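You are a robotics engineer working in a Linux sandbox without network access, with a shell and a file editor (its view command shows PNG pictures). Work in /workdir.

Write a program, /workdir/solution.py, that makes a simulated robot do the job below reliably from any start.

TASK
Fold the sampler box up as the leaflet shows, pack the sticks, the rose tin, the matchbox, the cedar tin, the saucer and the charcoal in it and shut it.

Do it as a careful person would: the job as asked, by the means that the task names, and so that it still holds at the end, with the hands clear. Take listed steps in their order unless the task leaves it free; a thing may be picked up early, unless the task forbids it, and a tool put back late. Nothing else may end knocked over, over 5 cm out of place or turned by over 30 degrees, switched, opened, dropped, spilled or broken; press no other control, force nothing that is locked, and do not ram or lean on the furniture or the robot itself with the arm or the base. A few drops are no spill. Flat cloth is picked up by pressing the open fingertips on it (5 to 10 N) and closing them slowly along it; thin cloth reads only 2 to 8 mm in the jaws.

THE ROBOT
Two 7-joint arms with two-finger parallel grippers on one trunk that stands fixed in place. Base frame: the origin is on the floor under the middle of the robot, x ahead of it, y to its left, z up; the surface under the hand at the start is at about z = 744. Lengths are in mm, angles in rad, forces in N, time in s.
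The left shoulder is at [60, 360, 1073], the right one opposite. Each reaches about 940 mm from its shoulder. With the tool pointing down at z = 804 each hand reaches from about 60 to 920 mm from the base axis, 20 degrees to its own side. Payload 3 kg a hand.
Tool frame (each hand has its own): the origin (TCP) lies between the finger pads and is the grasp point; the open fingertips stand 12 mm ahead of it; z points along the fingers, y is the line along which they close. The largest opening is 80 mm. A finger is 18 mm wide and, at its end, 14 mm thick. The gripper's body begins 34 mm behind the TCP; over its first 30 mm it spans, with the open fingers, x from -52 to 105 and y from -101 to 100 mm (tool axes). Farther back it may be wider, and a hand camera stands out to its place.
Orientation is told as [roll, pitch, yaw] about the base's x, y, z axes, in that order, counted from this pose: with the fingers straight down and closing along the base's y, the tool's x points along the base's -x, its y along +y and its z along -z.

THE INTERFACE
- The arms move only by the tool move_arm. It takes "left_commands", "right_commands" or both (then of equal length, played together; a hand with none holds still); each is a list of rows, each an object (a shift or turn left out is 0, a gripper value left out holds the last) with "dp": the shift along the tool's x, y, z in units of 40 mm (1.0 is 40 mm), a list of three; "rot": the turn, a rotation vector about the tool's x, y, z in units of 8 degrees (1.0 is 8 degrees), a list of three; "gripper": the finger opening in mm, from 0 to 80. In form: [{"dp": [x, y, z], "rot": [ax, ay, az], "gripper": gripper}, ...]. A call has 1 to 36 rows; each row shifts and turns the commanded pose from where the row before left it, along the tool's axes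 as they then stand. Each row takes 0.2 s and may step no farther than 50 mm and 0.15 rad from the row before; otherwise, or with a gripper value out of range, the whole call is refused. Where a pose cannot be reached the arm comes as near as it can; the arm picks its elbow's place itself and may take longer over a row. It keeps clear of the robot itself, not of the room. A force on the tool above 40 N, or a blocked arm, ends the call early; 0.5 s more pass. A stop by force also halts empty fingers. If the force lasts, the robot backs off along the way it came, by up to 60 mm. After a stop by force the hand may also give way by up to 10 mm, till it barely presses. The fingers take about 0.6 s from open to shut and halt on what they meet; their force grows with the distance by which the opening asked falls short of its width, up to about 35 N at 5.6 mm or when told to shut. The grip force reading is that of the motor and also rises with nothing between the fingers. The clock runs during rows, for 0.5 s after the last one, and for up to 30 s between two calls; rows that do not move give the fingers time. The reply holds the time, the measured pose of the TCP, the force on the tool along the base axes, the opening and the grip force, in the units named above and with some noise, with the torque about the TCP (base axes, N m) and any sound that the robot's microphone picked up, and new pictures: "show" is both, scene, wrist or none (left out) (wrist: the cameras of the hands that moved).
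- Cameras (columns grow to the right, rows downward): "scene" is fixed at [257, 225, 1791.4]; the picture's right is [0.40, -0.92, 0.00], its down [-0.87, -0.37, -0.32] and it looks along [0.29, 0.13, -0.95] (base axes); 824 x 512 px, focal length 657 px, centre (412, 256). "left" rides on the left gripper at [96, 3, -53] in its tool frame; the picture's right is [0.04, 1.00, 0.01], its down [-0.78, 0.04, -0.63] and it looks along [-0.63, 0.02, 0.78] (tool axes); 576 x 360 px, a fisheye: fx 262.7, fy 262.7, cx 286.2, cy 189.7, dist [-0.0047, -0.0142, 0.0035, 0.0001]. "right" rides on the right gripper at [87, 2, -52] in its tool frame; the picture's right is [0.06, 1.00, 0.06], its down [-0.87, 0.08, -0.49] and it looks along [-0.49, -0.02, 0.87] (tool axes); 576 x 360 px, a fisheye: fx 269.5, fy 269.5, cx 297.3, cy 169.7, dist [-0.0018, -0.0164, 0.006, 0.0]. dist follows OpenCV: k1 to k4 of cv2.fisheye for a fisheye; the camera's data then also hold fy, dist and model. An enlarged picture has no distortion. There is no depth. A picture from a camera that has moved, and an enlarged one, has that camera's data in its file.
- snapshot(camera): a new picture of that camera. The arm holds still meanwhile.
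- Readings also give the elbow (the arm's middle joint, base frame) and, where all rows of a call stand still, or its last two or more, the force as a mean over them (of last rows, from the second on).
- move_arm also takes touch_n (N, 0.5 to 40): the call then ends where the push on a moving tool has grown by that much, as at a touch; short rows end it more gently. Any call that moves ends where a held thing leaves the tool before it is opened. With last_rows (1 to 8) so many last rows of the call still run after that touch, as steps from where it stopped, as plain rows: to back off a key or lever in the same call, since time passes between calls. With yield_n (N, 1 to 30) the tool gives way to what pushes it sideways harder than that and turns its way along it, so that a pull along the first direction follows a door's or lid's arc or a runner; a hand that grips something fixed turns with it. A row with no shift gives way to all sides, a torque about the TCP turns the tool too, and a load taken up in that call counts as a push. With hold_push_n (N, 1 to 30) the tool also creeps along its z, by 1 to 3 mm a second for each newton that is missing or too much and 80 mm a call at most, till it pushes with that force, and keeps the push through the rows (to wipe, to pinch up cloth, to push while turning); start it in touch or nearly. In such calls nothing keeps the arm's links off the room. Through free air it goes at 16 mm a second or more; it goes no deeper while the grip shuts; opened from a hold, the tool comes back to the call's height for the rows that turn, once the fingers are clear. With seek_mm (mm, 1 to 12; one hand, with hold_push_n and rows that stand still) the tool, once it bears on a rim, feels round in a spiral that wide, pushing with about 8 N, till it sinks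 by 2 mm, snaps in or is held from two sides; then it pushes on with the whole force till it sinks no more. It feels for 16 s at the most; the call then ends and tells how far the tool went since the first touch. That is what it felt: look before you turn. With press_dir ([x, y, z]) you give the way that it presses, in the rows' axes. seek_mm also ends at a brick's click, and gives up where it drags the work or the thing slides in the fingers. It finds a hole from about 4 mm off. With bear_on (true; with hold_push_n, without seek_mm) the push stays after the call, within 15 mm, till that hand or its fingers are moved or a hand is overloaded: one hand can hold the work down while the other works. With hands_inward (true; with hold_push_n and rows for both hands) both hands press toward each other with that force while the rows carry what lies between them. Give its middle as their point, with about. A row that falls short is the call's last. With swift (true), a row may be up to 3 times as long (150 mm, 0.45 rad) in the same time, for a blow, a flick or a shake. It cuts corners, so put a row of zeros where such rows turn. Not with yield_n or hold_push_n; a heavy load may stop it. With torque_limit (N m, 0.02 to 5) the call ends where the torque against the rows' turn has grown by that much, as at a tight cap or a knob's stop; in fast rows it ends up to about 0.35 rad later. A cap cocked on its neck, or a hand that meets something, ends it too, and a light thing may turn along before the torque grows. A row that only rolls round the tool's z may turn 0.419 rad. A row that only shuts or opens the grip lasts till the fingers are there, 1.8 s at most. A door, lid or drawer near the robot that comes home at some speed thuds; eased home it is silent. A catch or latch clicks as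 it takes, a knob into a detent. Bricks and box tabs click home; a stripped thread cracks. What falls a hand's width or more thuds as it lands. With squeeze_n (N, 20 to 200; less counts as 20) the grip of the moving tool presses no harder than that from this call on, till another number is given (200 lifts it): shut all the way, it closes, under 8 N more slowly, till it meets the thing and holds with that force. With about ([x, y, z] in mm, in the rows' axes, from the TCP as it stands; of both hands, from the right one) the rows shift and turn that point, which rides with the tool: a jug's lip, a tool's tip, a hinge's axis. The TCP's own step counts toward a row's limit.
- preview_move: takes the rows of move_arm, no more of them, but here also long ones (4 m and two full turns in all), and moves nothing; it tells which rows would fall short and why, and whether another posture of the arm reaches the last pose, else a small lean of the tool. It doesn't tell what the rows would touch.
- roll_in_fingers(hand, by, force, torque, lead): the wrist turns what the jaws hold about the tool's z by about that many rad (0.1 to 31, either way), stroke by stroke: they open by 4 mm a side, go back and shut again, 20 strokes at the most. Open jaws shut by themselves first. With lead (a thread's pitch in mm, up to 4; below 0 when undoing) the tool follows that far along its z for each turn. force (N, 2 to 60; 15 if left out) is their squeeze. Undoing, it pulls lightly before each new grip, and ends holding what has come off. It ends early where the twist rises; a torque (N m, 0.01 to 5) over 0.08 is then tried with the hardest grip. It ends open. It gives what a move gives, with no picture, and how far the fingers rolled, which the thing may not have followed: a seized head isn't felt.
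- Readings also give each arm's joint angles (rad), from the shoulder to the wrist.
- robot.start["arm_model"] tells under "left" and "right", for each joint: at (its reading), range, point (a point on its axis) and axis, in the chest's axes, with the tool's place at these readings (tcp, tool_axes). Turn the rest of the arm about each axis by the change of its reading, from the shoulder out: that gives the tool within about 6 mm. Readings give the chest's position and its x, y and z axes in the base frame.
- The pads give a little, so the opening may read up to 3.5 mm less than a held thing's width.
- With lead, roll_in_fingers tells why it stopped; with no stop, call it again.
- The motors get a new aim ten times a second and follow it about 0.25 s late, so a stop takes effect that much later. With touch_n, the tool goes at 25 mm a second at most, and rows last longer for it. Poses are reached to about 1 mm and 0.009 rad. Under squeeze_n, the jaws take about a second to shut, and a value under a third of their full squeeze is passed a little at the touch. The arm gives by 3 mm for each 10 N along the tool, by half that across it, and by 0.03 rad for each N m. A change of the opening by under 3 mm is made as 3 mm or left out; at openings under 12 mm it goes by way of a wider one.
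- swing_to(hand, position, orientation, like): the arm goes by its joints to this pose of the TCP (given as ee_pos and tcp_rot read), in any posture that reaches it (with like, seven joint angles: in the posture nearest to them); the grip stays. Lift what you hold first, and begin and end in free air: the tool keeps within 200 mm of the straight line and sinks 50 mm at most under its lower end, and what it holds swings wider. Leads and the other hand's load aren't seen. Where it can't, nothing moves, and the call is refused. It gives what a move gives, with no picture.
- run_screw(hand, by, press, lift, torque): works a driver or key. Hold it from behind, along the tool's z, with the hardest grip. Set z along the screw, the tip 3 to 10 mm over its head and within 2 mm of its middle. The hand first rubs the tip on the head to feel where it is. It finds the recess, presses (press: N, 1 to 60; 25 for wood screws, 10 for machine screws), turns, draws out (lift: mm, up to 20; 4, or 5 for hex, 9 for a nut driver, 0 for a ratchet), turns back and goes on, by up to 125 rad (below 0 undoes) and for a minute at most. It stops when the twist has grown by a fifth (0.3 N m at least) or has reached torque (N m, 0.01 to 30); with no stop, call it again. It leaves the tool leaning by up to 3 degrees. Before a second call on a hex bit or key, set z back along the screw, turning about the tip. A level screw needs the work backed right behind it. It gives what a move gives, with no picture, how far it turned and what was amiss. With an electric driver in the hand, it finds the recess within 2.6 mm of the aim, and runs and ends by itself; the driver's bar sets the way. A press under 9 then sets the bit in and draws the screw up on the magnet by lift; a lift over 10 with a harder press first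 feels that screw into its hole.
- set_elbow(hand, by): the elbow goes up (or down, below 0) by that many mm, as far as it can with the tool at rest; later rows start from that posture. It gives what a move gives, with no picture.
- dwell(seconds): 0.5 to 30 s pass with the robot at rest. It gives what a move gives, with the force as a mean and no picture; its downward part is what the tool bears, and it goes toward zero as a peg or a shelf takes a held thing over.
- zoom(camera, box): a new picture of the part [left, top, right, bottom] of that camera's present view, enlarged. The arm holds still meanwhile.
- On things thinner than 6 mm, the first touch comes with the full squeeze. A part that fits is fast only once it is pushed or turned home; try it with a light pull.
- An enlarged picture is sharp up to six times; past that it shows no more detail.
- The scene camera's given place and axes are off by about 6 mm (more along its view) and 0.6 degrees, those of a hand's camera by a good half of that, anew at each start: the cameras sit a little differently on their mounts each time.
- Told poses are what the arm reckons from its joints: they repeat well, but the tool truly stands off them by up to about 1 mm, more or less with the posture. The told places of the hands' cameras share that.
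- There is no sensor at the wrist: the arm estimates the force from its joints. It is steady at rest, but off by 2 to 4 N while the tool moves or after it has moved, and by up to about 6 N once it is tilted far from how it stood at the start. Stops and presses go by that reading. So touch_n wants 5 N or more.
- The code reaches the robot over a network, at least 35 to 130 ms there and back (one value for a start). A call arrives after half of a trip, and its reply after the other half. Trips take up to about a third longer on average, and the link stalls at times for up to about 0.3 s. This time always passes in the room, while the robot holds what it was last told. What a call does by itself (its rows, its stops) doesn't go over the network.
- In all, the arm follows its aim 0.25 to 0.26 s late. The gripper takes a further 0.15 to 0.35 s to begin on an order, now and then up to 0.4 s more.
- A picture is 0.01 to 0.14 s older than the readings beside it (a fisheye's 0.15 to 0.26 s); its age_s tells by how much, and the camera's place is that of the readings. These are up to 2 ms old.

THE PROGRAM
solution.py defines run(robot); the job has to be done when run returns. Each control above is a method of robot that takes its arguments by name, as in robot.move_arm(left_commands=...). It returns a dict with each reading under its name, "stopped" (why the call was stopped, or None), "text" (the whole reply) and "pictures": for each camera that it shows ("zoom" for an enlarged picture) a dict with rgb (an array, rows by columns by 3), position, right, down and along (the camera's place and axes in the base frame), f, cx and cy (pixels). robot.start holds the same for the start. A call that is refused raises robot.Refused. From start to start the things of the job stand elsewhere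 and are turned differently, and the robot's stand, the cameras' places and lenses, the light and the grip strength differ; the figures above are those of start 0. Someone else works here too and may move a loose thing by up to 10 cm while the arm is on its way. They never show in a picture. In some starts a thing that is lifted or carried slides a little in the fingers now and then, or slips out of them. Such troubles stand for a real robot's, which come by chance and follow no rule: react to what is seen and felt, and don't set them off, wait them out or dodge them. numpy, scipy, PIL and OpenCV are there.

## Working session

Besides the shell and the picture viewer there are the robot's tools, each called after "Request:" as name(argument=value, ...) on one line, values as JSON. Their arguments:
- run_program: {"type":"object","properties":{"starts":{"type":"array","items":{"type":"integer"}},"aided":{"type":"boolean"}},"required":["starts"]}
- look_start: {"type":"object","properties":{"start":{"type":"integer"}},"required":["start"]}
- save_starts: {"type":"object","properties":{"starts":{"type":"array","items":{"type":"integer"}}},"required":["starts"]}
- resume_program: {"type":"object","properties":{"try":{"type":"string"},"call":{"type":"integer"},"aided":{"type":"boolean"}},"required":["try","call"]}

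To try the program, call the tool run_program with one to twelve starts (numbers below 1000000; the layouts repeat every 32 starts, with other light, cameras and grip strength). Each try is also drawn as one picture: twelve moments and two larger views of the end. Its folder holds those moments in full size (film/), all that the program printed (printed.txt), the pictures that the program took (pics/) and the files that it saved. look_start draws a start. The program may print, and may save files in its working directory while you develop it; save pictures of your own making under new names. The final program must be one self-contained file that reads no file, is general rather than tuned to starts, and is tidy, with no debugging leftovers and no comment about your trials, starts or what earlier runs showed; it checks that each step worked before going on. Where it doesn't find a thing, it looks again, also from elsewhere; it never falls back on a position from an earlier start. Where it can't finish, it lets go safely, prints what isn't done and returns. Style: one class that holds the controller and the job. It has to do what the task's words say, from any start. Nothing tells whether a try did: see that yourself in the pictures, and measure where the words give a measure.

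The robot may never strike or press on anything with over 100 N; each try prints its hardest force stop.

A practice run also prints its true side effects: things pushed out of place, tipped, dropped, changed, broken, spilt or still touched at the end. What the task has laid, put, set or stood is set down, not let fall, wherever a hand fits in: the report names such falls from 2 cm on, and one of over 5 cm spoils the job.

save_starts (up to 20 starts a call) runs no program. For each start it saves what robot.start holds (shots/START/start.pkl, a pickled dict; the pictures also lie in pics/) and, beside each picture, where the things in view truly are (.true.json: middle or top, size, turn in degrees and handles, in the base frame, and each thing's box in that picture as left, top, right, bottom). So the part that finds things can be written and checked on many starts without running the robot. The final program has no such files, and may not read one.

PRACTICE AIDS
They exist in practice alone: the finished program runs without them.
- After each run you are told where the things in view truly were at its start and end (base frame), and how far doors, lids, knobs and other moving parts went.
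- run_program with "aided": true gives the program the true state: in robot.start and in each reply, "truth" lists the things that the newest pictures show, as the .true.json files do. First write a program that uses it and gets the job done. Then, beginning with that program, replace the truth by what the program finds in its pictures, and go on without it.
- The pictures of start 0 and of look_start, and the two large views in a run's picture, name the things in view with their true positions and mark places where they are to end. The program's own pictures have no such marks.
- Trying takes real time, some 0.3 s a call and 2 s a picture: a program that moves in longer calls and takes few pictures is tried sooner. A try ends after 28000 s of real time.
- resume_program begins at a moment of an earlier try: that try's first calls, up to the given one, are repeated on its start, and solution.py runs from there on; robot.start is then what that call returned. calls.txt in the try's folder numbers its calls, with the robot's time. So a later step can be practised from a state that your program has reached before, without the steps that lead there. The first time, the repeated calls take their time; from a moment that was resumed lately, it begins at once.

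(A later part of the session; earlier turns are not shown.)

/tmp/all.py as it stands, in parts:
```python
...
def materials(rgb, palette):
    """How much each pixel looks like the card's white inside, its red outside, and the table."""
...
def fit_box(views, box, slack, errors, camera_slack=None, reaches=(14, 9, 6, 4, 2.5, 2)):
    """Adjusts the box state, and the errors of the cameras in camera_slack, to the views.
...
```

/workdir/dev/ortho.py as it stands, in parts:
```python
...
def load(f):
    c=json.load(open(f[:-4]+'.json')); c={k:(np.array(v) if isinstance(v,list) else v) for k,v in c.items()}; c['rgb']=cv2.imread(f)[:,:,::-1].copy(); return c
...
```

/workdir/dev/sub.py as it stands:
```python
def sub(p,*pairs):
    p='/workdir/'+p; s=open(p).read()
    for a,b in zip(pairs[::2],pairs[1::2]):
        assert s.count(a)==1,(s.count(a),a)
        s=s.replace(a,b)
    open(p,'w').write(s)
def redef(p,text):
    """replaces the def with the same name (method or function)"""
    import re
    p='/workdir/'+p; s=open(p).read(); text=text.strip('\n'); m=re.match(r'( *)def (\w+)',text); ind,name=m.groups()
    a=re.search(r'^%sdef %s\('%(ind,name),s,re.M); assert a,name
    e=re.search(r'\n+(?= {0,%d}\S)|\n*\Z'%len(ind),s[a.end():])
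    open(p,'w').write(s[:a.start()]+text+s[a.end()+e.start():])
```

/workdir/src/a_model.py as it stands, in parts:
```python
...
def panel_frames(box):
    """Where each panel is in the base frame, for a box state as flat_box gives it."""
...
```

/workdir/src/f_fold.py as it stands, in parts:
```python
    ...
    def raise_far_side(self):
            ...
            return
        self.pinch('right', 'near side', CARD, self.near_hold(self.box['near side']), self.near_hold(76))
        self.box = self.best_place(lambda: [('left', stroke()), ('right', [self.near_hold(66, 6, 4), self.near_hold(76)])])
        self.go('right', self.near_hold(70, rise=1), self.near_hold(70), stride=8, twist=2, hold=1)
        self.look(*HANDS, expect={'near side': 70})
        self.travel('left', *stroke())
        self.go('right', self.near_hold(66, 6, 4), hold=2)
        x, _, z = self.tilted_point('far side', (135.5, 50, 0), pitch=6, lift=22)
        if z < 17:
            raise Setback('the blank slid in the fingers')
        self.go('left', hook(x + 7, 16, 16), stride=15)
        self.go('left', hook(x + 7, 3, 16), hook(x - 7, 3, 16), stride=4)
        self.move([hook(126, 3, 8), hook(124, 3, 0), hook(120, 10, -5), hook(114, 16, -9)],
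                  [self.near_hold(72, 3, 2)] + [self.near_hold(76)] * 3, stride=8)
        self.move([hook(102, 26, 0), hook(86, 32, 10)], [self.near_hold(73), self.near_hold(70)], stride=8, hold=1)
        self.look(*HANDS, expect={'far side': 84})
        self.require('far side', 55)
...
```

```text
truly, at the start (base frame, mm): sampler box middle [628.0, -4.0, 745.0], turned 7.0 degrees; sticks middle [615.0, -410.0, 753.0], turned 106.0 degrees; sampler box inside top [628.0, -2.0, 746.0], turned 7.0 degrees; rose tin middle [890.0, -255.0, 754.0], turned 114.0 degrees; matchbox middle [860.0, -369.0, 751.0], turned 131.0 degrees; cedar tin middle [698.0, -233.0, 754.0], turned 121.0 degrees; saucer middle [589.0, -306.0, 752.0], turned 10.0 degrees; charcoal middle [679.0, -399.0, 753.0], turned -5.0 degrees; sampler box left back ear middle [505.0, 93.0, 745.0], turned to 0.0 degrees (shut 90.0, open 0.0); sampler box left side middle [518.0, -17.0, 745.0], turned to 0.0 degrees (shut 90.0, open 0.0); sampler box left lid wing middle [502.0, 203.0, 745.0], turned to 0.0 degrees (shut 90.0, open 0.0); sampler box back wall middle [615.0, 107.0, 745.0], turned to -0.0 degrees (shut 90.0, open 0.0); sampler box lid middle [602.0, 212.0, 745.0], turned to 0.0 degrees (shut 90.0, open 0.0); sampler box left front ear middle [531.0, -129.0, 745.0], turned to -0.0 degrees (shut 90.0, open 0.0); sampler box front wall middle [641.0, -114.0, 745.0], turned to -0.0 degrees (shut 90.0, open 0.0); sampler box right back ear middle [725.0, 119.0, 745.0], turned to 0.0 degrees (shut 90.0, open 0.0)
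truly, at the end (base frame, mm): sampler box middle [615.0, -83.0, 745.0], turned -17.0 degrees; sticks middle [660.0, -27.0, 756.0], turned 164.0 degrees; sampler box inside top [615.0, -81.0, 746.0], turned -17.0 degrees; rose tin middle [712.0, -190.0, 754.0], turned 114.0 degrees; matchbox middle [860.0, -369.0, 751.0], turned 131.0 degrees; cedar tin middle [666.0, -267.0, 754.0], turned 120.0 degrees; saucer middle [589.0, -306.0, 752.0], turned 10.0 degrees; charcoal middle [679.0, -399.0, 753.0], turned -5.0 degrees; sampler box wall top middle [591.0, -163.0, 794.0], turned to 88.0 degrees (shut 90.0, open 0.0); green leaf bowl middle [482.0, 532.0, 758.0], turned -103.0 degrees; sampler box inner wall middle [592.0, -159.0, 770.0], turned to 91.2 degrees (shut 90.0, open 0.0); sampler box front wall middle [590.0, -166.0, 770.0], turned to 89.4 degrees (shut 90.0, open 0.0); sampler box right side middle [698.0, -108.0, 770.0], turned to 89.2 degrees (shut 90.0, open 0.0); yellow leaf bowl middle [575.0, 544.0, 758.0], turned -68.0 degrees; sampler box left side middle [532.0, -58.0, 770.0], turned to 89.1 degrees (shut 90.0, open 0.0); sampler box right back ear middle [696.0, -20.0, 770.0], turned to 88.9 degrees (shut 90.0, open 0.0)
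truly, parts that move: sampler box left back ear turns from 90 (shut) to 0 (open) degrees: 0 at the start, 0 to 91 on the way, 89.6 at the end; sampler box left side turns from 90 (shut) to 0 (open) degrees: 0 at the start, 0 to 133.5 on the way, 89.1 at the end; sampler box left lid wing turns from 90 (shut) to 0 (open) degrees: 0 at the start, 0 to 172 on the way, 90.3 at the end; sampler box back wall turns from 90 (shut) to 0 (open) degrees: -0 at the start, -2.4 to 87.9 on the way, 1.6 at the end; sampler box lid turns from 90 (shut) to 0 (open) degrees: 0 at the start, 0 to 21.4 on the way, 3.6 at the end; sampler box left front ear turns from 90 (shut) to 0 (open) degrees: -0 at the start, -0 to 108.7 on the way, 89.6 at the end; sampler box front wall turns from 90 (shut) to 0 (open) degrees: -0 at the start, -0 to 90.7 on the way, 89.4 at the end; sampler box right back ear turns from 90 (shut) to 0 (open) degrees: 0 at the start, -0.2 to 89.9 on the way, 88.9 at the end
pack the rose tin the rose tin does not come down in its place
pack the rose tin not seen: rose tin, saucer
pack the rose tin not seen: rose tin
pack the rose tin not seen: rose tin

start 6: the program ran to its end; ended at 641 s after 452 calls; force stops 0; side effects: none; picture: runs/082_start6/film.png
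truly, at the start (base frame, mm): sampler box middle [524.0, -10.0, 745.0], turned 2.0 degrees; sticks middle [482.0, -478.0, 753.0], turned -178.0 degrees; sampler box inside top [524.0, -8.0, 746.0], turned 2.0 degrees; rose tin middle [663.0, -419.0, 754.0], turned 162.0 degrees; matchbox middle [527.0, -397.0, 751.0], turned -48.0 degrees; cedar tin middle [364.0, -544.0, 754.0], turned 70.0 degrees; saucer middle [662.0, -510.0, 751.0], turned -17.0 degrees; charcoal middle [462.0, -356.0, 753.0], turned -76.0 degrees; box leaflet middle [799.0, -105.0, 876.0], turned -98.0 degrees; sampler box right side middle [635.0, -6.0, 745.0], turned to 0.0 degrees (shut 90.0, open 0.0); sampler box right front ear middle [639.0, -118.0, 745.0], turned to -0.0 degrees (shut 90.0, open 0.0); sampler box right back ear middle [631.0, 105.0, 745.0], turned to 0.0 degrees (shut 90.0, open 0.0); sampler box front wall middle [529.0, -121.0, 745.0], turned to -0.0 degrees (shut 90.0, open 0.0); sampler box wall top middle [530.0, -149.0, 745.0], turned to -0.0 degrees (shut 90.0, open 0.0); sampler box back wall middle [520.0, 101.0, 745.0], turned to -0.0 degrees (shut 90.0, open 0.0); sampler box inner wall middle [531.0, -176.0, 745.0], turned to -0.0 degrees (shut 90.0, open 0.0)
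truly, at the end (base frame, mm): sampler box inside top [483.0, -4.0, 746.0], turned -9.0 degrees; sampler box wall top middle [470.0, -88.0, 794.0], turned to 88.8 degrees (shut 90.0, open 0.0); green leaf bowl middle [517.0, 402.0, 758.0], turned -121.0 degrees; sampler box front wall middle [470.0, -91.0, 769.0], turned to 89.4 degrees (shut 90.0, open 0.0); sampler box inner wall middle [471.0, -84.0, 770.0], turned to 90.4 degrees (shut 90.0, open 0.0); sampler box left front ear middle [413.0, -79.0, 769.0], turned to 89.6 degrees (shut 90.0, open 0.0); yellow leaf bowl middle [615.0, 397.0, 758.0], turned -83.0 degrees; sampler box lid middle [484.0, 2.0, 790.0], turned to 94.8 degrees (shut 90.0, open 0.0); blue pond dish middle [674.0, 560.0, 758.0], turned -98.0 degrees; sampler box left side middle [397.0, 8.0, 769.0], turned to 89.6 degrees (shut 90.0, open 0.0); sampler box left lid wing middle [402.0, 12.0, 771.0], turned to 89.2 degrees (shut 90.0, open 0.0); sampler box right side middle [569.0, -19.0, 769.0], turned to 89.6 degrees (shut 90.0, open 0.0); pink leaf bowl middle [700.0, 385.0, 758.0], turned -133.0 degrees; box leaflet middle [799.0, -105.0, 876.0], turned -98.0 degrees; sampler box left back ear middle [437.0, 86.0, 769.0], turned to 89.5 degrees (shut 90.0, open 0.0); sampler box back wall middle [496.0, 81.0, 769.0], turned to 87.6 degrees (shut 90.0, open 0.0)
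truly, parts that move: sampler box right side turns from 90 (shut) to 0 (open) degrees: 0 at the start, 0 to 134.8 on the way, 89.6 at the end; sampler box right front ear turns from 90 (shut) to 0 (open) degrees: -0 at the start, -0.6 to 90.8 on the way, 89.6 at the end; sampler box right back ear turns from 90 (shut) to 0 (open) degrees: 0 at the start, -0.6 to 90.7 on the way, 89.5 at the end; sampler box front wall turns from 90 (shut) to 0 (open) degrees: -0 at the start, -0.1 to 90.6 on the way, 89.4 at the end; sampler box wall top turns from 90 (shut) to 0 (open) degrees: -0 at the start, -0 to 98.9 on the way, 88.8 at the end; sampler box back wall turns from 90 (shut) to 0 (open) degrees: -0 at the start, -2.5 to 90.5 on the way, 87.6 at the end; sampler box inner wall turns from 90 (shut) to 0 (open) degrees: -0 at the start, -0 to 107.2 on the way, 90.4 at the end; sampler box left lid wing turns from 90 (shut) to 0 (open) degrees: 0 at the start, 0 to 172 on the way, 89.2 at the end

start 7: the program ran to its end; ended at 731 s after 512 calls; force stops 0; side effects: none; picture: runs/082_start7/film.png
truly, at the start (base frame, mm): sampler box middle [612.0, 166.0, 746.0], turned 9.0 degrees; sticks middle [548.0, -98.0, 754.0], turned 85.0 degrees; sampler box inside top [612.0, 168.0, 747.0], turned 9.0 degrees; rose tin middle [783.0, -182.0, 755.0], turned 83.0 degrees; matchbox middle [911.0, -209.0, 752.0], turned 67.0 degrees; cedar tin middle [681.0, -279.0, 755.0], turned -88.0 degrees; saucer middle [640.0, -82.0, 753.0], turned -61.0 degrees; charcoal middle [711.0, -87.0, 754.0], turned 95.0 degrees; sampler box back wall middle [595.0, 276.0, 746.0], turned to -0.0 degrees (shut 90.0, open 0.0); sampler box right back ear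 middle [704.0, 293.0, 746.0], turned to 0.0 degrees (shut 90.0, open 0.0); sampler box right side middle [722.0, 184.0, 746.0], turned to 0.0 degrees (shut 90.0, open 0.0); sampler box lid middle [578.0, 381.0, 746.0], turned to 0.0 degrees (shut 90.0, open 0.0); sampler box left back ear middle [485.0, 258.0, 746.0], turned to 0.0 degrees (shut 90.0, open 0.0); sampler box right lid wing middle [677.0, 400.0, 746.0], turned to 0.0 degrees (shut 90.0, open 0.0); box leaflet middle [896.0, 221.0, 877.0], turned -81.0 degrees; sampler box left side middle [503.0, 148.0, 746.0], turned to 0.0 degrees (shut 90.0, open 0.0)
truly, at the end (base frame, mm): green leaf bowl middle [446.0, 649.0, 759.0], turned -145.0 degrees; yellow leaf bowl middle [579.0, 690.0, 759.0], turned -33.0 degrees; sampler box left front ear middle [542.0, 6.0, 771.0], turned to 89.6 degrees (shut 90.0, open 0.0); sampler box wall top middle [598.0, 16.0, 795.0], turned to 87.8 degrees (shut 90.0, open 0.0); sampler box front wall middle [599.0, 13.0, 770.0], turned to 89.4 degrees (shut 90.0, open 0.0); pink leaf bowl middle [652.0, 735.0, 759.0], turned -153.0 degrees; sampler box inner wall middle [598.0, 20.0, 771.0], turned to 91.4 degrees (shut 90.0, open 0.0); sampler box lid flap middle [597.0, 24.0, 768.0], turned to 84.9 degrees (shut 90.0, open 0.0); blue pond dish middle [577.0, 839.0, 759.0], turned -81.0 degrees; sampler box left side middle [499.0, 84.0, 770.0], turned to 89.6 degrees (shut 90.0, open 0.0); sampler box left lid wing middle [502.0, 89.0, 772.0], turned to 89.1 degrees (shut 90.0, open 0.0)
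truly, parts that move: sampler box back wall turns from 90 (shut) to 0 (open) degrees: -0 at the start, -2.4 to 90.5 on the way, 87.6 at the end; sampler box right back ear turns from 90 (shut) to 0 (open) degrees: 0 at the start, -0.5 to 90.1 on the way, 89.6 at the end; sampler box right side turns from 90 (shut) to 0 (open) degrees: 0 at the start, 0 to 134.7 on the way, 89.6 at the end; sampler box lid turns from 90 (shut) to 0 (open) degrees: 0 at the start, 0 to 94.8 on the way, 94.8 at the end; sampler box left back ear turns from 90 (shut) to 0 (open) degrees: 0 at the start, 0 to 91.1 on the way, 89.6 at the end; sampler box right lid wing turns from 90 (shut) to 0 (open) degrees: 0 at the start, 0 to 172 on the way, 89.3 at the end; sampler box left side turns from 90 (shut) to 0 (open) degrees: 0 at the start, 0 to 134.1 on the way, 89.6 at the end; sampler box left lid wing turns from 90 (shut) to 0 (open) degrees: 0 at the start, 0 to 172 on the way, 89.1 at the end

start 9: the program ran to its end; ended at 419 s after 285 calls; force stops 0; side effects: sampler front is still touched; sampler inner is still touched; sampler lid is still touched; sampler left dust is still touched; picture: runs/082_start9/film.png
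truly, at the start (base frame, mm): sampler box middle [525.0, -27.0, 747.0], turned 8.0 degrees; sticks middle [404.0, -314.0, 755.0], turned 143.0 degrees; sampler box inside top [525.0, -25.0, 748.0], turned 8.0 degrees; rose tin middle [652.0, -306.0, 756.0], turned -127.0 degrees; matchbox middle [519.0, -284.0, 753.0], turned 70.0 degrees; cedar tin middle [501.0, -432.0, 756.0], turned -30.0 degrees; saucer middle [560.0, -361.0, 753.0], turned 144.0 degrees; charcoal middle [610.0, -452.0, 755.0], turned 124.0 degrees; sampler box left side middle [415.0, -42.0, 747.0], turned to 0.0 degrees (shut 90.0, open 0.0); sampler box front wall middle [540.0, -137.0, 747.0], turned to -0.0 degrees (shut 90.0, open 0.0); sampler box back wall middle [510.0, 83.0, 747.0], turned to -0.0 degrees (shut 90.0, open 0.0); sampler box left front ear middle [430.0, -153.0, 747.0], turned to -0.0 degrees (shut 90.0, open 0.0); sampler box left back ear middle [400.0, 68.0, 747.0], turned to 0.0 degrees (shut 90.0, open 0.0); sampler box wall top middle [544.0, -165.0, 747.0], turned to -0.0 degrees (shut 90.0, open 0.0); sampler box right side middle [635.0, -12.0, 747.0], turned to 0.0 degrees (shut 90.0, open 0.0); sampler box inner wall middle [547.0, -192.0, 747.0], turned to 0.0 degrees (shut 90.0, open 0.0)
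truly, at the end (base frame, mm): sampler box middle [464.0, -18.0, 747.0], turned -8.0 degrees; sticks middle [404.0, -314.0, 755.0], turned 143.0 degrees; sampler box inside top [464.0, -16.0, 748.0], turned -8.0 degrees; rose tin middle [652.0, -306.0, 756.0], turned -127.0 degrees; sampler box inner wall middle [453.0, -97.0, 772.0], turned to 91.0 degrees (shut 90.0, open 0.0); sampler box front wall middle [452.0, -104.0, 771.0], turned to 89.5 degrees (shut 90.0, open 0.0); sampler box wall top middle [452.0, -100.0, 796.0], turned to 89.6 degrees (shut 90.0, open 0.0); sampler box left lid wing middle [400.0, 212.0, 771.0], turned to 49.6 degrees (shut 90.0, open 0.0); sampler box right front ear middle [510.0, -108.0, 772.0], turned to 89.6 degrees (shut 90.0, open 0.0); sampler box lid middle [493.0, 197.0, 757.0], turned to 0.3 degrees (shut 90.0, open 0.0); sampler box lid flap middle [507.0, 298.0, 765.0], turned to 0.5 degrees (shut 90.0, open 0.0); sampler box left side middle [378.0, -6.0, 771.0], turned to 89.2 degrees (shut 90.0, open 0.0); sampler box right side middle [550.0, -29.0, 771.0], turned to 89.2 degrees (shut 90.0, open 0.0); sampler box back wall middle [479.0, 93.0, 749.0], turned to 4.0 degrees (shut 90.0, open 0.0); sampler box left back ear middle [416.0, 73.0, 772.0], turned to 90.2 degrees (shut 90.0, open 0.0); sampler box right lid wing middle [574.0, 188.0, 776.0], turned to 90.5 degrees (shut 90.0, open 0.0)
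truly, parts that move: sampler box left side turns from 90 (shut) to 0 (open) degrees: 0 at the start, 0 to 133 on the way, 89.2 at the end; sampler box front wall turns from 90 (shut) to 0 (open) degrees: -0 at the start, -0.2 to 90.8 on the way, 89.5 at the end; sampler box back wall turns from 90 (shut) to 0 (open) degrees: -0 at the start, -2.5 to 86.3 on the way, 4 at the end; sampler box left front ear turns from 90 (shut) to 0 (open) degrees: -0 at the start, -0.5 to 108.6 on the way, 89.8 at the end; sampler box left back ear turns from 90 (shut) to 0 (open) degrees: 0 at the start, 0 to 90.4 on the way, 90.2 at the end; sampler box wall top turns from 90 (shut) to 0 (open) degrees: -0 at the start, -0.1 to 98.9 on the way, 89.6 at the end; sampler box right side turns from 90 (shut) to 0 (open) degrees: 0 at the start, 0 to 130.8 on the way, 89.2 at the end; sampler box inner wall turns from 90 (shut) to 0 (open) degrees: 0 at the start, 0 to 108.3 on the way, 91 at the end
raise the far side the blank slid in the fingers
fold the near wing the left hand fell short
fold the near wing the left hand fell short
fold the near wing the left hand fell short

start 10: the program ran to its end; ended at 793 s after 529 calls; force stops 0; side effects: none; picture: runs/082_start10/film.png
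truly, at the start (base frame, mm): sampler box middle [425.0, -36.0, 748.0], turned -13.0 degrees; sticks middle [447.0, -447.0, 757.0], turned 104.0 degrees; sampler box inside top [425.0, -34.0, 750.0], turned -13.0 degrees; rose tin middle [657.0, -383.0, 758.0], turned 39.0 degrees; matchbox middle [346.0, -336.0, 755.0], turned -49.0 degrees; cedar tin middle [628.0, -469.0, 758.0], turned -142.0 degrees; saucer middle [306.0, -425.0, 755.0], turned 62.0 degrees; charcoal middle [548.0, -386.0, 757.0], turned 23.0 degrees; sampler box right side middle [533.0, -61.0, 748.0], turned to 0.0 degrees (shut 90.0, open 0.0); sampler box right front ear middle [508.0, -170.0, 748.0], turned to -0.0 degrees (shut 90.0, open 0.0); sampler box front wall middle [400.0, -144.0, 748.0], turned to -0.0 degrees (shut 90.0, open 0.0); sampler box wall top middle [394.0, -172.0, 748.0], turned to -0.0 degrees (shut 90.0, open 0.0); box leaflet middle [725.0, -95.0, 880.0], turned -100.0 degrees; sampler box inner wall middle [387.0, -198.0, 748.0], turned to 0.0 degrees (shut 90.0, open 0.0); sampler box right back ear middle [558.0, 47.0, 748.0], turned to 0.0 degrees (shut 90.0, open 0.0); sampler box back wall middle [450.0, 72.0, 748.0], turned to -0.0 degrees (shut 90.0, open 0.0)
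truly, at the end (base frame, mm): sampler box inside top [457.0, -42.0, 750.0], turned -10.0 degrees; sampler box wall top middle [443.0, -126.0, 798.0], turned to 87.2 degrees (shut 90.0, open 0.0); sampler box front wall middle [442.0, -129.0, 773.0], turned to 89.4 degrees (shut 90.0, open 0.0); sampler box inner wall middle [444.0, -122.0, 774.0], turned to 92.0 degrees (shut 90.0, open 0.0); sampler box left front ear middle [386.0, -116.0, 773.0], turned to 89.6 degrees (shut 90.0, open 0.0); yellow leaf bowl middle [565.0, 450.0, 762.0], turned -77.0 degrees; sampler box lid middle [458.0, -37.0, 794.0], turned to 94.8 degrees (shut 90.0, open 0.0); sampler box right side middle [542.0, -59.0, 773.0], turned to 89.6 degrees (shut 90.0, open 0.0); blue pond dish middle [629.0, 611.0, 761.0], turned -100.0 degrees; sampler box left side middle [372.0, -29.0, 773.0], turned to 89.6 degrees (shut 90.0, open 0.0); sampler box left lid wing middle [377.0, -25.0, 775.0], turned to 89.9 degrees (shut 90.0, open 0.0); pink leaf bowl middle [650.0, 435.0, 762.0], turned -135.0 degrees; box leaflet middle [725.0, -95.0, 880.0], turned -100.0 degrees; sampler box back wall middle [472.0, 43.0, 773.0], turned to 87.6 degrees (shut 90.0, open 0.0); sampler box left back ear middle [413.0, 48.0, 773.0], turned to 89.6 degrees (shut 90.0, open 0.0)
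truly, parts that move: sampler box right side turns from 90 (shut) to 0 (open) degrees: 0 at the start, 0 to 133.4 on the way, 89.6 at the end; sampler box right front ear turns from 90 (shut) to 0 (open) degrees: -0 at the start, -5 to 93.8 on the way, 89.6 at the end; sampler box front wall turns from 90 (shut) to 0 (open) degrees: -0 at the start, -0 to 90.8 on the way, 89.4 at the end; sampler box wall top turns from 90 (shut) to 0 (open) degrees: -0 at the start, -0 to 98.4 on the way, 87.2 at the end; sampler box inner wall turns from 90 (shut) to 0 (open) degrees: 0 at the start, 0 to 110.4 on the way, 92 at the end; sampler box right back ear turns from 90 (shut) to 0 (open) degrees: 0 at the start, 0 to 90.9 on the way, 89.6 at the end; sampler box back wall turns from 90 (shut) to 0 (open) degrees: -0 at the start, -2.5 to 90.5 on the way, 87.6 at the end; sampler box left lid wing turns from 90 (shut) to 0 (open) degrees: 0 at the start, 0 to 172 on the way, 89.9 at the end
pack the cedar tin something slipped out of the fingers
pack the charcoal something slipped out of the fingers

start 11: the program ran to its end; ended at 572 s after 393 calls; force stops 1, the hardest at 40 N; side effects: none; picture: runs/082_start11/film.png
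truly, at the start (base frame, mm): sampler box middle [621.0, -12.0, 734.0], turned -3.0 degrees; sticks middle [783.0, -223.0, 742.0], turned -158.0 degrees; sampler box inside top [621.0, -11.0, 735.0], turned -3.0 degrees; rose tin middle [922.0, -255.0, 743.0], turned 74.0 degrees; matchbox middle [822.0, -276.0, 740.0], turned -173.0 degrees; cedar tin middle [622.0, -259.0, 743.0], turned -8.0 degrees; saucer middle [890.0, -363.0, 740.0], turned 156.0 degrees; charcoal middle [698.0, -417.0, 742.0], turned 179.0 degrees; sampler box left back ear middle [516.0, 104.0, 734.0], turned to 0.0 degrees (shut 90.0, open 0.0); sampler box left side middle [510.0, -7.0, 734.0], turned to 0.0 degrees (shut 90.0, open 0.0); sampler box left lid wing middle [531.0, 213.0, 734.0], turned to 0.0 degrees (shut 90.0, open 0.0); sampler box left front ear middle [505.0, -119.0, 734.0], turned to -0.0 degrees (shut 90.0, open 0.0); sampler box inner wall middle [613.0, -179.0, 734.0], turned to 0.0 degrees (shut 90.0, open 0.0); sampler box back wall middle [627.0, 99.0, 734.0], turned to -0.0 degrees (shut 90.0, open 0.0); sampler box wall top middle [615.0, -151.0, 734.0], turned to -0.0 degrees (shut 90.0, open 0.0); sampler box lid middle [632.0, 205.0, 734.0], turned to 0.0 degrees (shut 90.0, open 0.0)
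truly, at the end (base frame, mm): sampler box middle [556.0, -17.0, 734.0], turned 3.0 degrees; sticks middle [552.0, 45.0, 745.0], turned -177.0 degrees; sampler box inside top [555.0, -15.0, 735.0], turned 3.0 degrees; rose tin middle [922.0, -255.0, 743.0], turned 74.0 degrees; matchbox middle [822.0, -276.0, 740.0], turned -173.0 degrees; cedar tin middle [585.0, -281.0, 743.0], turned -8.0 degrees; saucer middle [890.0, -363.0, 740.0], turned 156.0 degrees; charcoal middle [698.0, -417.0, 742.0], turned 179.0 degrees; sampler box wall top middle [560.0, -100.0, 783.0], turned to 86.6 degrees (shut 90.0, open 0.0); sampler box front wall middle [560.0, -103.0, 758.0], turned to 89.4 degrees (shut 90.0, open 0.0); sampler box inner wall middle [560.0, -96.0, 759.0], turned to 92.5 degrees (shut 90.0, open 0.0); sampler box left lid wing middle [463.0, 197.0, 760.0], turned to 95.2 degrees (shut 90.0, open 0.0); sampler box lid flap middle [538.0, 291.0, 765.0], turned to 56.9 degrees (shut 90.0, open 0.0); sampler box right lid wing middle [625.0, 206.0, 760.0], turned to 90.5 degrees (shut 90.0, open 0.0); sampler box lid middle [543.0, 200.0, 741.0], turned to 3.7 degrees (shut 90.0, open 0.0); sampler box left side middle [469.0, -22.0, 758.0], turned to 89.1 degrees (shut 90.0, open 0.0)
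truly, parts that move: sampler box left back ear turns from 90 (shut) to 0 (open) degrees: 0 at the start, -0.6 to 90.8 on the way, 90.6 at the end; sampler box left side turns from 90 (shut) to 0 (open) degrees: 0 at the start, 0 to 134.5 on the way, 89.1 at the end; sampler box left lid wing turns from 90 (shut) to 0 (open) degrees: 0 at the start, 0 to 172 on the way, 95.2 at the end; sampler box left front ear turns from 90 (shut) to 0 (open) degrees: -0 at the start, -0.6 to 107.5 on the way, 89.6 at the end; sampler box inner wall turns from 90 (shut) to 0 (open) degrees: 0 at the start, 0 to 108.7 on the way, 92.5 at the end; sampler box back wall turns from 90 (shut) to 0 (open) degrees: -0 at the start, -2.5 to 86.5 on the way, 0.8 at the end; sampler box wall top turns from 90 (shut) to 0 (open) degrees: -0 at the start, -0 to 98.8 on the way, 86.6 at the end; sampler box lid turns from 90 (shut) to 0 (open) degrees: 0 at the start, 0 to 28.4 on the way, 3.7 at the end
fold the near wing stopped in row 9 (left hand): the force on the tool passed its limit at 40 N (the readings are from after the stop); the commanded pose is now the measured one
fold the near wing the right hand fell short
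pack the rose tin no hand can bring the rose tin into the box
pack the rose tin no hand can bring the rose tin into the box

start 12: the program ran to its end; ended at 673 s after 476 calls; force stops 0; side effects: none; picture: runs/082_start12/film.png
truly, at the start (base frame, mm): sampler box middle [597.0, -31.0, 743.0], turned -24.0 degrees; sticks middle [701.0, -515.0, 751.0], turned -52.0 degrees; sampler box inside top [597.0, -29.0, 744.0], turned -24.0 degrees; rose tin middle [655.0, -266.0, 752.0], turned -36.0 degrees; matchbox middle [535.0, -310.0, 749.0], turned 46.0 degrees; cedar tin middle [493.0, -403.0, 752.0], turned 97.0 degrees; saucer middle [565.0, -428.0, 750.0], turned 14.0 degrees; charcoal middle [753.0, -377.0, 751.0], turned 124.0 degrees; sampler box left side middle [495.0, 14.0, 743.0], turned to 0.0 degrees (shut 90.0, open 0.0); sampler box back wall middle [642.0, 71.0, 743.0], turned to -0.0 degrees (shut 90.0, open 0.0); sampler box left back ear middle [540.0, 115.0, 743.0], turned to 0.0 degrees (shut 90.0, open 0.0); sampler box front wall middle [552.0, -133.0, 743.0], turned to -0.0 degrees (shut 90.0, open 0.0); sampler box right side middle [698.0, -76.0, 743.0], turned to 0.0 degrees (shut 90.0, open 0.0); sampler box left front ear middle [450.0, -89.0, 743.0], turned to -0.0 degrees (shut 90.0, open 0.0); sampler box wall top middle [541.0, -158.0, 743.0], turned to -0.0 degrees (shut 90.0, open 0.0); sampler box right back ear middle [743.0, 26.0, 743.0], turned to 0.0 degrees (shut 90.0, open 0.0)
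truly, at the end (base frame, mm): sampler box wall top middle [535.0, -109.0, 792.0], turned to 88.6 degrees (shut 90.0, open 0.0); sampler box left front ear middle [479.0, -96.0, 768.0], turned to 89.6 degrees (shut 90.0, open 0.0); sampler box front wall middle [534.0, -113.0, 767.0], turned to 89.4 degrees (shut 90.0, open 0.0); sampler box inner wall middle [536.0, -106.0, 768.0], turned to 90.6 degrees (shut 90.0, open 0.0); sampler box lid flap middle [537.0, -101.0, 765.0], turned to 84.9 degrees (shut 90.0, open 0.0); green leaf bowl middle [637.0, 445.0, 756.0], turned -123.0 degrees; sampler box lid middle [556.0, -21.0, 788.0], turned to 94.8 degrees (shut 90.0, open 0.0); sampler box left side middle [470.0, -8.0, 767.0], turned to 89.6 degrees (shut 90.0, open 0.0); sampler box left lid wing middle [475.0, -4.0, 769.0], turned to 89.3 degrees (shut 90.0, open 0.0); sampler box right side middle [638.0, -48.0, 767.0], turned to 89.6 degrees (shut 90.0, open 0.0); yellow leaf bowl middle [703.0, 449.0, 756.0], turned -71.0 degrees; brown smoke-fall cone middle [690.0, 702.0, 762.0], turned 78.0 degrees; sampler box left back ear middle [516.0, 67.0, 767.0], turned to 89.5 degrees (shut 90.0, open 0.0); sampler box back wall middle [574.0, 57.0, 767.0], turned to 87.5 degrees (shut 90.0, open 0.0)
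truly, parts that move: sampler box left side turns from 90 (shut) to 0 (open) degrees: 0 at the start, 0 to 132.6 on the way, 89.6 at the end; sampler box back wall turns from 90 (shut) to 0 (open) degrees: -0 at the start, -2.5 to 90.5 on the way, 87.5 at the end; sampler box left back ear turns from 90 (shut) to 0 (open) degrees: 0 at the start, 0 to 90.8 on the way, 89.5 at the end; sampler box front wall turns from 90 (shut) to 0 (open) degrees: -0 at the start, -0.1 to 90.7 on the way, 89.4 at the end; sampler box right side turns from 90 (shut) to 0 (open) degrees: 0 at the start, 0 to 133.2 on the way, 89.6 at the end; sampler box left front ear turns from 90 (shut) to 0 (open) degrees: -0 at the start, -0 to 108 on the way, 89.6 at the end; sampler box wall top turns from 90 (shut) to 0 (open) degrees: -0 at the start, -0 to 99 on the way, 88.6 at the end; sampler box right back ear turns from 90 (shut) to 0 (open) degrees: 0 at the start, 0 to 90.6 on the way, 89.5 at the end

start 15: the program ran to its end; ended at 228 s after 168 calls; force stops 0; side effects: none; picture: runs/082_start15/film.png
truly, at the start (base frame, mm): sampler box middle [522.0, 9.0, 742.0], turned 12.0 degrees; sticks middle [549.0, -387.0, 751.0], turned -143.0 degrees; sampler box inside top [521.0, 10.0, 744.0], turned 12.0 degrees; rose tin middle [735.0, -283.0, 752.0], turned -99.0 degrees; matchbox middle [829.0, -279.0, 749.0], turned 18.0 degrees; cedar tin middle [673.0, -336.0, 752.0], turned 109.0 degrees; saucer middle [506.0, -232.0, 749.0], turned 64.0 degrees; charcoal middle [646.0, -223.0, 751.0], turned -26.0 degrees; box leaflet middle [823.0, 76.0, 874.0], turned -86.0 degrees; sampler box right side middle [630.0, 32.0, 742.0], turned to 0.0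 degrees (shut 90.0, open 0.0); sampler box right front ear middle [654.0, -78.0, 742.0], turned to -0.0 degrees (shut 90.0, open 0.0); sampler box front wall middle [545.0, -100.0, 742.0], turned to -0.0 degrees (shut 90.0, open 0.0); sampler box wall top middle [551.0, -127.0, 742.0], turned to -0.0 degrees (shut 90.0, open 0.0); sampler box right back ear middle [607.0, 140.0, 742.0], turned to 0.0 degrees (shut 90.0, open 0.0); sampler box inner wall middle [556.0, -154.0, 742.0], turned to -0.0 degrees (shut 90.0, open 0.0); sampler box back wall middle [499.0, 118.0, 742.0], turned to -0.0 degrees (shut 90.0, open 0.0)
truly, at the end (base frame, mm): sampler box middle [506.0, 3.0, 742.0], turned 2.0 degrees; sticks middle [549.0, -387.0, 751.0], turned -143.0 degrees; sampler box inside top [506.0, 5.0, 744.0], turned 2.0 degrees; rose tin middle [735.0, -283.0, 752.0], turned -99.0 degrees; matchbox middle [829.0, -279.0, 749.0], turned 18.0 degrees; cedar tin middle [673.0, -336.0, 752.0], turned 109.0 degrees; saucer middle [549.0, -256.0, 749.0], turned 64.0 degrees; charcoal middle [639.0, -252.0, 751.0], turned -26.0 degrees; sampler box left side middle [409.0, 0.0, 765.0], turned to 66.0 degrees (shut 90.0, open 0.0); sampler box left front ear middle [413.0, -113.0, 765.0], turned to 0.0 degrees (shut 90.0, open 0.0); sampler box left back ear middle [406.0, 110.0, 765.0], turned to -0.1 degrees (shut 90.0, open 0.0); sampler box front wall middle [510.0, -108.0, 743.0], turned to 1.0 degrees (shut 90.0, open 0.0); sampler box wall top middle [511.0, -136.0, 743.0], turned to 1.3 degrees (shut 90.0, open 0.0); sampler box inner wall middle [511.0, -163.0, 745.0], turned to 1.4 degrees (shut 90.0, open 0.0); sampler box back wall middle [502.0, 114.0,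 742.0], turned to 0.1 degrees (shut 90.0, open 0.0); sampler box right side middle [617.0, 7.0, 742.0], turned to -0.0 degrees (shut 90.0, open 0.0)
truly, parts that move: sampler box right side turns from 90 (shut) to 0 (open) degrees: 0 at the start, 0 to 0 on the way, -0 at the end; sampler box right front ear turns from 90 (shut) to 0 (open) degrees: -0 at the start, -0 to -0 on the way, 0 at the end; sampler box front wall turns from 90 (shut) to 0 (open) degrees: -0 at the start, -0 to 2.1 on the way, 1 at the end; sampler box wall top turns from 90 (shut) to 0 (open) degrees: -0 at the start, -0 to 1.4 on the way, 1.3 at the end; sampler box right back ear turns from 90 (shut) to 0 (open) degrees: 0 at the start, 0 to 1.4 on the way, 0.9 at the end; sampler box inner wall turns from 90 (shut) to 0 (open) degrees: -0 at the start, -0 to 1.4 on the way, 1.4 at the end; sampler box back wall turns from 90 (shut) to 0 (open) degrees: -0 at the start, -2.5 to 0.1 on the way, 0.1 at the end; sampler box left lid wing turns from 90 (shut) to 0 (open) degrees: 0 at the start, 0 to 0 on the way, 0 at the end
raise the far side the blank slid in the fingers
raise the far side the blank slid in the fingers
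raise the far side the blank slid in the fingers
raise the far side the right elbow would meet the wall

start 22: the program ran to its end; ended at 243 s after 174 calls; force stops 0; side effects: sampler left side is still touched; picture: runs/082_start22/film.png
truly, at the start (base frame, mm): sampler box middle [486.0, 349.0, 745.0], turned 44.0 degrees; sticks middle [644.0, 44.0, 753.0], turned 113.0 degrees; sampler box inside top [485.0, 350.0, 746.0], turned 44.0 degrees; rose tin middle [891.0, 226.0, 754.0], turned 49.0 degrees; matchbox middle [795.0, 66.0, 751.0], turned -48.0 degrees; cedar tin middle [567.0, -2.0, 754.0], turned -19.0 degrees; saucer middle [777.0, 210.0, 751.0], turned 104.0 degrees; charcoal middle [686.0, 164.0, 753.0], turned 143.0 degrees; sampler box left side middle [406.0, 272.0, 745.0], turned to 0.0 degrees (shut 90.0, open 0.0); sampler box front wall middle [563.0, 269.0, 745.0], turned to -0.0 degrees (shut 90.0, open 0.0); sampler box wall top middle [582.0, 249.0, 745.0], turned to -0.0 degrees (shut 90.0, open 0.0); sampler box left front ear middle [484.0, 191.0, 745.0], turned to -0.0 degrees (shut 90.0, open 0.0); sampler box back wall middle [408.0, 429.0, 745.0], turned to -0.0 degrees (shut 90.0, open 0.0); sampler box inner wall middle [602.0, 229.0, 745.0], turned to -0.0 degrees (shut 90.0, open 0.0); sampler box right side middle [566.0, 426.0, 745.0], turned to 0.0 degrees (shut 90.0, open 0.0); sampler box left back ear middle [329.0, 351.0, 745.0], turned to 0.0 degrees (shut 90.0, open 0.0)
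truly, at the end (base frame, mm): sampler box middle [480.0, 285.0, 764.0], turned 33.0 degrees; sticks middle [644.0, 44.0, 753.0], turned 113.0 degrees; sampler box inside top [479.0, 286.0, 766.0], turned 33.0 degrees; rose tin middle [891.0, 226.0, 754.0], turned 49.0 degrees; matchbox middle [795.0, 66.0, 751.0], turned -48.0 degrees; cedar tin middle [567.0, -2.0, 754.0], turned -19.0 degrees; saucer middle [777.0, 210.0, 751.0], turned 104.0 degrees; charcoal middle [710.0, 118.0, 753.0], turned -147.0 degrees; sampler box left side middle [400.0, 231.0, 791.0], turned to 63.1 degrees (shut 90.0, open 0.0); sampler box left front ear middle [460.0, 137.0, 779.0], turned to 0.1 degrees (shut 90.0, open 0.0); sampler box right back ear middle [514.0, 438.0, 771.0], turned to 0.2 degrees (shut 90.0, open 0.0); sampler box left back ear middle [341.0, 324.0, 803.0], turned to -0.0 degrees (shut 90.0, open 0.0); sampler box right side middle [574.0, 345.0, 759.0], turned to -0.0 degrees (shut 90.0, open 0.0); sampler box front wall middle [540.0, 192.0, 753.0], turned to 1.3 degrees (shut 90.0, open 0.0); sampler box wall top middle [554.0, 168.0, 751.0], turned to 1.3 degrees (shut 90.0, open 0.0); sampler box back wall middle [421.0, 379.0, 775.0], turned to -2.4 degrees (shut 90.0, open 0.0)
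truly, parts that move: sampler box left side turns from 90 (shut) to 0 (open) degrees: 0 at the start, 0 to 133.4 on the way, 63.1 at the end; sampler box front wall turns from 90 (shut) to 0 (open) degrees: -0 at the start, -0 to 2.2 on the way, 1.3 at the end; sampler box wall top turns from 90 (shut) to 0 (open) degrees: -0 at the start, -0 to 1.8 on the way, 1.3 at the end; sampler box left front ear turns from 90 (shut) to 0 (open) degrees: -0 at the start, -0 to 0.1 on the way, 0.1 at the end; sampler box back wall turns from 90 (shut) to 0 (open) degrees: -0 at the start, -2.4 to 0.1 on the way, -2.4 at the end; sampler box inner wall turns from 90 (shut) to 0 (open) degrees: -0 at the start, -0 to 1.4 on the way, 1.3 at the end; sampler box right side turns from 90 (shut) to 0 (open) degrees: 0 at the start, 0 to 0 on the way, -0 at the end; sampler box left back ear turns from 90 (shut) to 0 (open) degrees: 0 at the start, 0 to 0 on the way, -0 at the end
raise the far side the blank slid in the fingers
raise the far side the blank slid in the fingers
raise the far side the blank slid in the fingers
raise the far side the blank slid in the fingers
```

```bash
cd /workdir; for s in 15 22; do echo "### $s"; sed -n '/== raise_far_side/,/== fold_front/p' runs/082_start$s/log.txt | cut -c1-170 | head -9; done; grep -h 'raise_far_side:1[789]' runs/08[12]*/log.txt | grep ' r\[' | cut -c1-120
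```

```text
### 15
== raise_far_side MARK 92 131s
    m #93 raise_far_side:15 r[-96 -20 28] F[-0 -1 -2] w2.7 c229
  L #95 raise_far_side:16 0.86 mv[1 -0 -0] err[-0.6 0.4 -0.7] y0.1 NS=68(70)
    m #96 travel l[105 50 128] F[-1 0 -1] w69.4 [-0.6 1.2 1.3 1.7 -0.9 1.3 -0.6] [358 450 1172]
    m #97 raise_far_side:18 r[-98 -24 48] F[-1 -1 -1] w2.7 c169
!! SETBACK the blank slid in the fingers [('raise_far_side', 1279)]
  L #102 setback  err[0.4 -0.6 19.3] y0.1 TILT6 NS=68(63)
    m #103 let_go:9 l[117 56 171] F[-0 1 -2] w69.4 c179
    m #104 let_go:6 r[-98 -23 29] F[-0 -0 1] w2.7 c173
### 22
== raise_far_side MARK 86 128s
    m #87 raise_far_side:15 r[-95 -20 28] F[2 -1 2] w2.7 c228
  L #89 raise_far_side:16 0.85 mv[-0 0 -0] err[1.3 -0.2 0.3] y0.8 NS=70
    m #90 travel l[104 50 129] F[-2 2 -0] w70.2 [-1.5 1.1 1.4 2.2 -1.0 1.2 -0.5] [159 645 1198]
    m #91 raise_far_side:18 r[-97 -23 48] F[-0 -0 -0] w2.7 c203
!! SETBACK the blank slid in the fingers [('raise_far_side', 1279)]
  L #96 setback  err[1.3 -0.2 19.3] y-0.2 TILT6 NS=70(64)
    m #97 let_go:9 l[117 56 171] F[-1 0 -2] w70.2 c239
    m #98 let_go:6 r[-97 -23 32] F[0 1 1] w2.7 c238
    m #90 raise_far_side:18 r[-98 -24 48] F[-0 -1 -0] w2.9 c190
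    m #121 raise_far_side:18 r[-98 -23 48] F[0 -1 -2] w2.8 c174
    m #90 raise_far_side:18 r[-97 -24 49] F[1 -1 -0] w2.8 c189
    m #71 raise_far_side:18 r[-98 -24 48] F[0 -0 -2] w2.7 c168
    m #114 raise_far_side:18 r[-98 -24 48] F[-0 1 -0] w2.7 c155
    m #108 raise_far_side:18 r[-98 -24 49] F[1 0 -0] w2.9 c194
    m #60 raise_far_side:18 r[-98 -24 49] F[-1 1 -1] w2.9 c181
    m #109 raise_far_side:18 r[-98 -23 49] F[-2 -1 -1] w2.8 c185
    m #90 raise_far_side:18 r[-98 -24 48] F[-0 -1 -1] w2.8 c174
    m #97 raise_far_side:18 r[-98 -24 48] F[-1 -1 -1] w2.7 c169
    m #122 raise_far_side:18 r[-98 -24 49] F[-0 -1 -1] w2.7 c197
    m #147 raise_far_side:18 r[-98 -23 49] F[-2 -2 -1] w2.7 c198
    m #93 raise_far_side:18 r[-98 -24 49] F[0 -2 -2] w2.8 c185
    m #91 raise_far_side:18 r[-97 -23 48] F[-0 -0 -0] w2.7 c203
    m #116 raise_far_side:18 r[-98 -24 48] F[-0 0 0] w2.7 c201
    m #141 raise_far_side:18 r[-98 -24 49] F[-1 -1 -1] w2.7 c204
    m #166 raise_far_side:18 r[-98 -24 49] F[-0 -1 1] w2.7 c202
    m #119 raise_far_side:18 r[-98 -24 48] F[-0 2 -0] w3.0 c193
    m #93 raise_far_side:18 r[-98 -24 49] F[0 -1 2] w2.8 c194
    m #74 raise_far_side:18 r[-98 -23 48] F[3 -2 -3] w2.9 c168
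    m #126 raise_far_side:18 r[-98 -24 49] F[0 -1 -1] w2.9 c192
    m #72 raise_far_side:18 r[-98 -24 49] F[-0 -0 1] w2.8 c151
    m #97 raise_far_side:18 r[-98 -24 48] F[-1 -1 1] w2.8 c156
```

```bash
cd /workdir && ls runs/082_start15/pics | head -8; ls runs/082_start15/ | head -30 | tr '\n' ' '; dev/py <<'E'
from load import *
for f in ['082_start15/look102','082_start15/look127','082_start22/look096','082_start22/look121']+[x[14:-4] for x in sorted(glob.glob('/workdir/runs/082_start9/look*.pkl'))[5:9]]:
    L=pickle.load(open(f'/workdir/runs/{f}.pkl','rb'))
    if len(L['views'])<3: continue
    V=[dict(v,materials=materials(v['rgb'],v['palette']),brightness=v['rgb'][...,1:].mean(2,dtype=np.float32)) for v in L['views'][:2]]
    b,_,sh=fit_box(V,dict(L['box'],pitch=6,lift=22),dict(x=8, y=8, yaw=4, lift=10, pitch=4, roll=4),L['errors'])
    p,A=panel_frames(b)['far side']; T=L['truth']; z=L['box']['z']
    print(f,'%.2f'%sh,[round(b[k],1) for k in ('lift','pitch','roll')],(p+A@(135.5,50,0))[2]-z,[round(T['sampler box'+k]['centre'][2]-z-1.5,1) for k in ('',' right side',' right back ear',' right front ear',' inner wall',' lid flap') if 'sampler box'+k in T])
E
```

```text
000_left.json
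000_left.png
000_right.json
000_right.png
000_scene.json
000_scene.png
005_left.json
005_left.png
at036.pkl at054.pkl calls.txt film film.png fit023.jpg fit076.jpg fit085.jpg fit088.jpg fit095.jpg fit102.jpg fit113.jpg fit120.jpg fit127.jpg fit138.jpg fit145.jpg fit152.jpg fit165.jpg fit168.jpg held042.pkl held044.pkl held060.pkl held062.pkl log.txt look023.pkl look076.pkl look085.pkl look088.pkl look095.pkl look102.pkl 082_start15/look102 0.70 [np.float64(20.2), np.float64(5.3), np.float64(2.8)] 16.961727100847725 [np.float64(19.3), np.float64(14.3), np.float64(26.3)]
082_start15/look127 0.71 [np.float64(19.6), np.float64(6.0), np.float64(2.8)] 16.86771619386866 [np.float64(19.3), np.float64(14.3), np.float64(26.3)]
082_start22/look096 0.60 [np.float64(19.4), np.float64(4.7), np.float64(3.3)] 15.877021865712095 [np.float64(19.3), np.float64(14.3), np.float64(26.3), np.float64(5.3)]
082_start22/look121 0.63 [np.float64(19.4), np.float64(5.5), np.float64(3.2)] 16.42140147084308 [np.float64(19.3), np.float64(13.3), np.float64(25.3)]
082_start9/look077 0.54 [np.float64(16.7), np.float64(4.0), np.float64(2.5)] 14.856995156807898 [np.float64(19.9), np.float64(13.9), np.float64(25.9), np.float64(4.9)]
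```

```bash
cd /workdir && dev/py <<'E'
from sub import *
sub('src/f_fold.py',"if z < 17:","if z < 12:")
E
for s in 9 11; do echo "### $s"; sed -n '/== fold_near_wing/,/== fold_flap/p' runs/082_start$s/log.txt | cut -c1-250 | head -19; done; sed -n '/== fold_near_wing/,/== fold_flap/p' runs/082_start11/log.txt | grep -B12 'right hand fell' | cut -c1-250
```

```text
### 9
== fold_near_wing MARK 259 521s
    m #260 shift_tray:7 r[-0 -83 26] F[1 -0 1] w9.4 c243
    m #261 shift_tray:9 r[1 -83 26] F[1 -1 2] w9.4 c240
    m #262 shift_tray:10 r[0 -83 24] F[-0 -2 8] w9.4 c241
  L #264 shift_tray:11 0.90 mv[1 -1 0] err[-1.4 0.8 -0.1] y-0.4
    m #265 travel l[-82 228 110] F[-0 -1 2] w35.3 [-1.4 1.0 1.6 2.7 -1.3 1.0 -0.5] [196 601 1246]
    m #266 stand_up:22 l[-97 228 91] F[-2 -0 1] w79.4 r[0 -86 26] F[-0 -1 2] w9.4 c309
    m #267 stand_up:23 l[-96 228 23] F[-0 -1 2] w79.4 c307
    m #268 stand_up:24 l[-68 228 23] F[-1 -3 1] w79.4 c298
    m #269 stand_up:25 r[1 -83 24] F[-0 -6 14] w9.4 c281
    m #270 stand_up:26 l[-68 229 6] F[-4 -1 7] w79.4 r[1 -83 23] F[-1 -4 13] w9.4 c191
    m #271 stand_up:29 l[-70 230 7] F[2 -5 7] w69.6 r[1 -83 23] F[-1 -4 14] w9.4 c191
!! SETBACK the left hand fell short [('stand_up', 1514), ('go', 937), ('move', 913)]
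  L #274 setback  err[1.8 0.2 -0.1] y-0.4 BW=0 lid=4(0) NWg=2(51)
  ! #275 ['left hand out of reach, approached as far as the arm can: row 2 (row 2: joint 3, 6 at its end (1 is at the shoulder); short by 8.0 mm and 0.0 rad)']
    m #275 let_go:9 l[-73 232 12] F[-1 -3 2] w68.6 r[1 -82 23] F[-1 -1 13] w9.4 c194
!! SETBACK the left hand fell short [('let_go', 1834), ('go', 937), ('move', 913)]
  L #278 setback  err[1.6 1.2 -0.1] y-0.4
  ! #279 ['left hand out of reach, approached as far as the arm can: row 2 (row 2: joint 3, 6 at its end (1 is at the shoulder); short by 8.0 mm and 0.0 rad)']
### 11
== fold_near_wing MARK 261 540s
    m #262 shift_tray:7 r[0 -84 26] F[-2 -1 0] w9.5 c250
    m #263 shift_tray:9 r[0 -83 26] F[-1 -0 -0] w9.5 c250
    m #264 shift_tray:10 r[1 -83 25] F[-2 -2 6] w9.5 c250
  L #266 shift_tray:11 0.90 mv[1 0 -0] err[-0.7 0.6 0.1] y0.0
    m #267 travel l[-83 228 110] F[1 0 1] w36.4 [-1.2 0.9 1.4 2.5 -1.3 1.0 -0.3] [232 572 1252]
    m #268 stand_up:22 l[-97 228 90] F[1 -1 1] w80.0 r[0 -86 27] F[-2 -0 0] w9.5 c257
    m #269 stand_up:23 l[-96 228 23] F[1 -1 2] w80.0 c262
    m #270 stand_up:24 l[-68 228 23] F[-0 -1 2] w80.0 c257
    m #271 stand_up:25 r[1 -83 24] F[-3 -4 15] w9.5 c238
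    m #272 stand_up:26 l[-68 229 8] F[-5 7 10] w79.8 r[1 -84 24] F[-2 -5 13] w9.5 c244
    m #273 stand_up:29 l[-61 229 13] F[-6 4 10] w69.3 r[1 -83 25] F[-1 -5 14] w9.5 c252
    m #274 stand_up:29 l[-54 229 17] F[-6 6 13] w58.7 r[1 -83 24] F[-2 -5 15] w9.5 c238
    m #275 stand_up:29 l[-48 229 17] F[-4 6 13] w46.1 r[1 -83 24] F[-2 -5 14] w9.5 c230
    m #276 stand_up:29 l[-45 228 15] F[-8 5 15] w35.9 r[1 -83 24] F[-2 -5 15] w9.5 c228
    m #277 stand_up:31 l[-41 227 6] F[-0 0 5] w36.4 c245
!! SETBACK stopped in row 9 (left hand): the force on the tool passed its limit at 40 N (the readings are from after the stop); the commanded pose is now the mea [('stand_up', 1516), ('go', 937), ('move', 913)]
  L #280 setback  err[2.3 -0.6 0.1] y-1.0 BW=-0 lid=4(0) NWg=1(167)
    m #281 let_go:9 l[-39 227 50] F[-0 -0 1] w36.3 c249
    m #271 stand_up:25 r[1 -83 24] F[-3 -4 15] w9.5 c238
    m #272 stand_up:26 l[-68 229 8] F[-5 7 10] w79.8 r[1 -84 24] F[-2 -5 13] w9.5 c244
    m #273 stand_up:29 l[-61 229 13] F[-6 4 10] w69.3 r[1 -83 25] F[-1 -5 14] w9.5 c252
    m #274 stand_up:29 l[-54 229 17] F[-6 6 13] w58.7 r[1 -83 24] F[-2 -5 15] w9.5 c238
    m #275 stand_up:29 l[-48 229 17] F[-4 6 13] w46.1 r[1 -83 24] F[-2 -5 14] w9.5 c230
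    m #276 stand_up:29 l[-45 228 15] F[-8 5 15] w35.9 r[1 -83 24] F[-2 -5 15] w9.5 c228
    m #277 stand_up:31 l[-41 227 6] F[-0 0 5] w36.4 c245
!! SETBACK stopped in row 9 (left hand): the force on the tool passed its limit at 40 N (the readings are from after the stop); the commanded pose is now the mea [('stand_up', 1516), ('go', 937), ('move', 913)]
  L #280 setback  err[2.3 -0.6 0.1] y-1.0 BW=-0 lid=4(0) NWg=1(167)
    m #281 let_go:9 l[-39 227 50] F[-0 -0 1] w36.3 c249
    m #282 let_go:7 r[1 -84 24] F[-1 -0 1] w49.5 c249
    m #283 let_go:9 r[1 -84 69] F[-1 1 0] w49.5 c240
!! SETBACK the right hand fell short [('let_go', 1834), ('go', 937), ('move', 913)]
```

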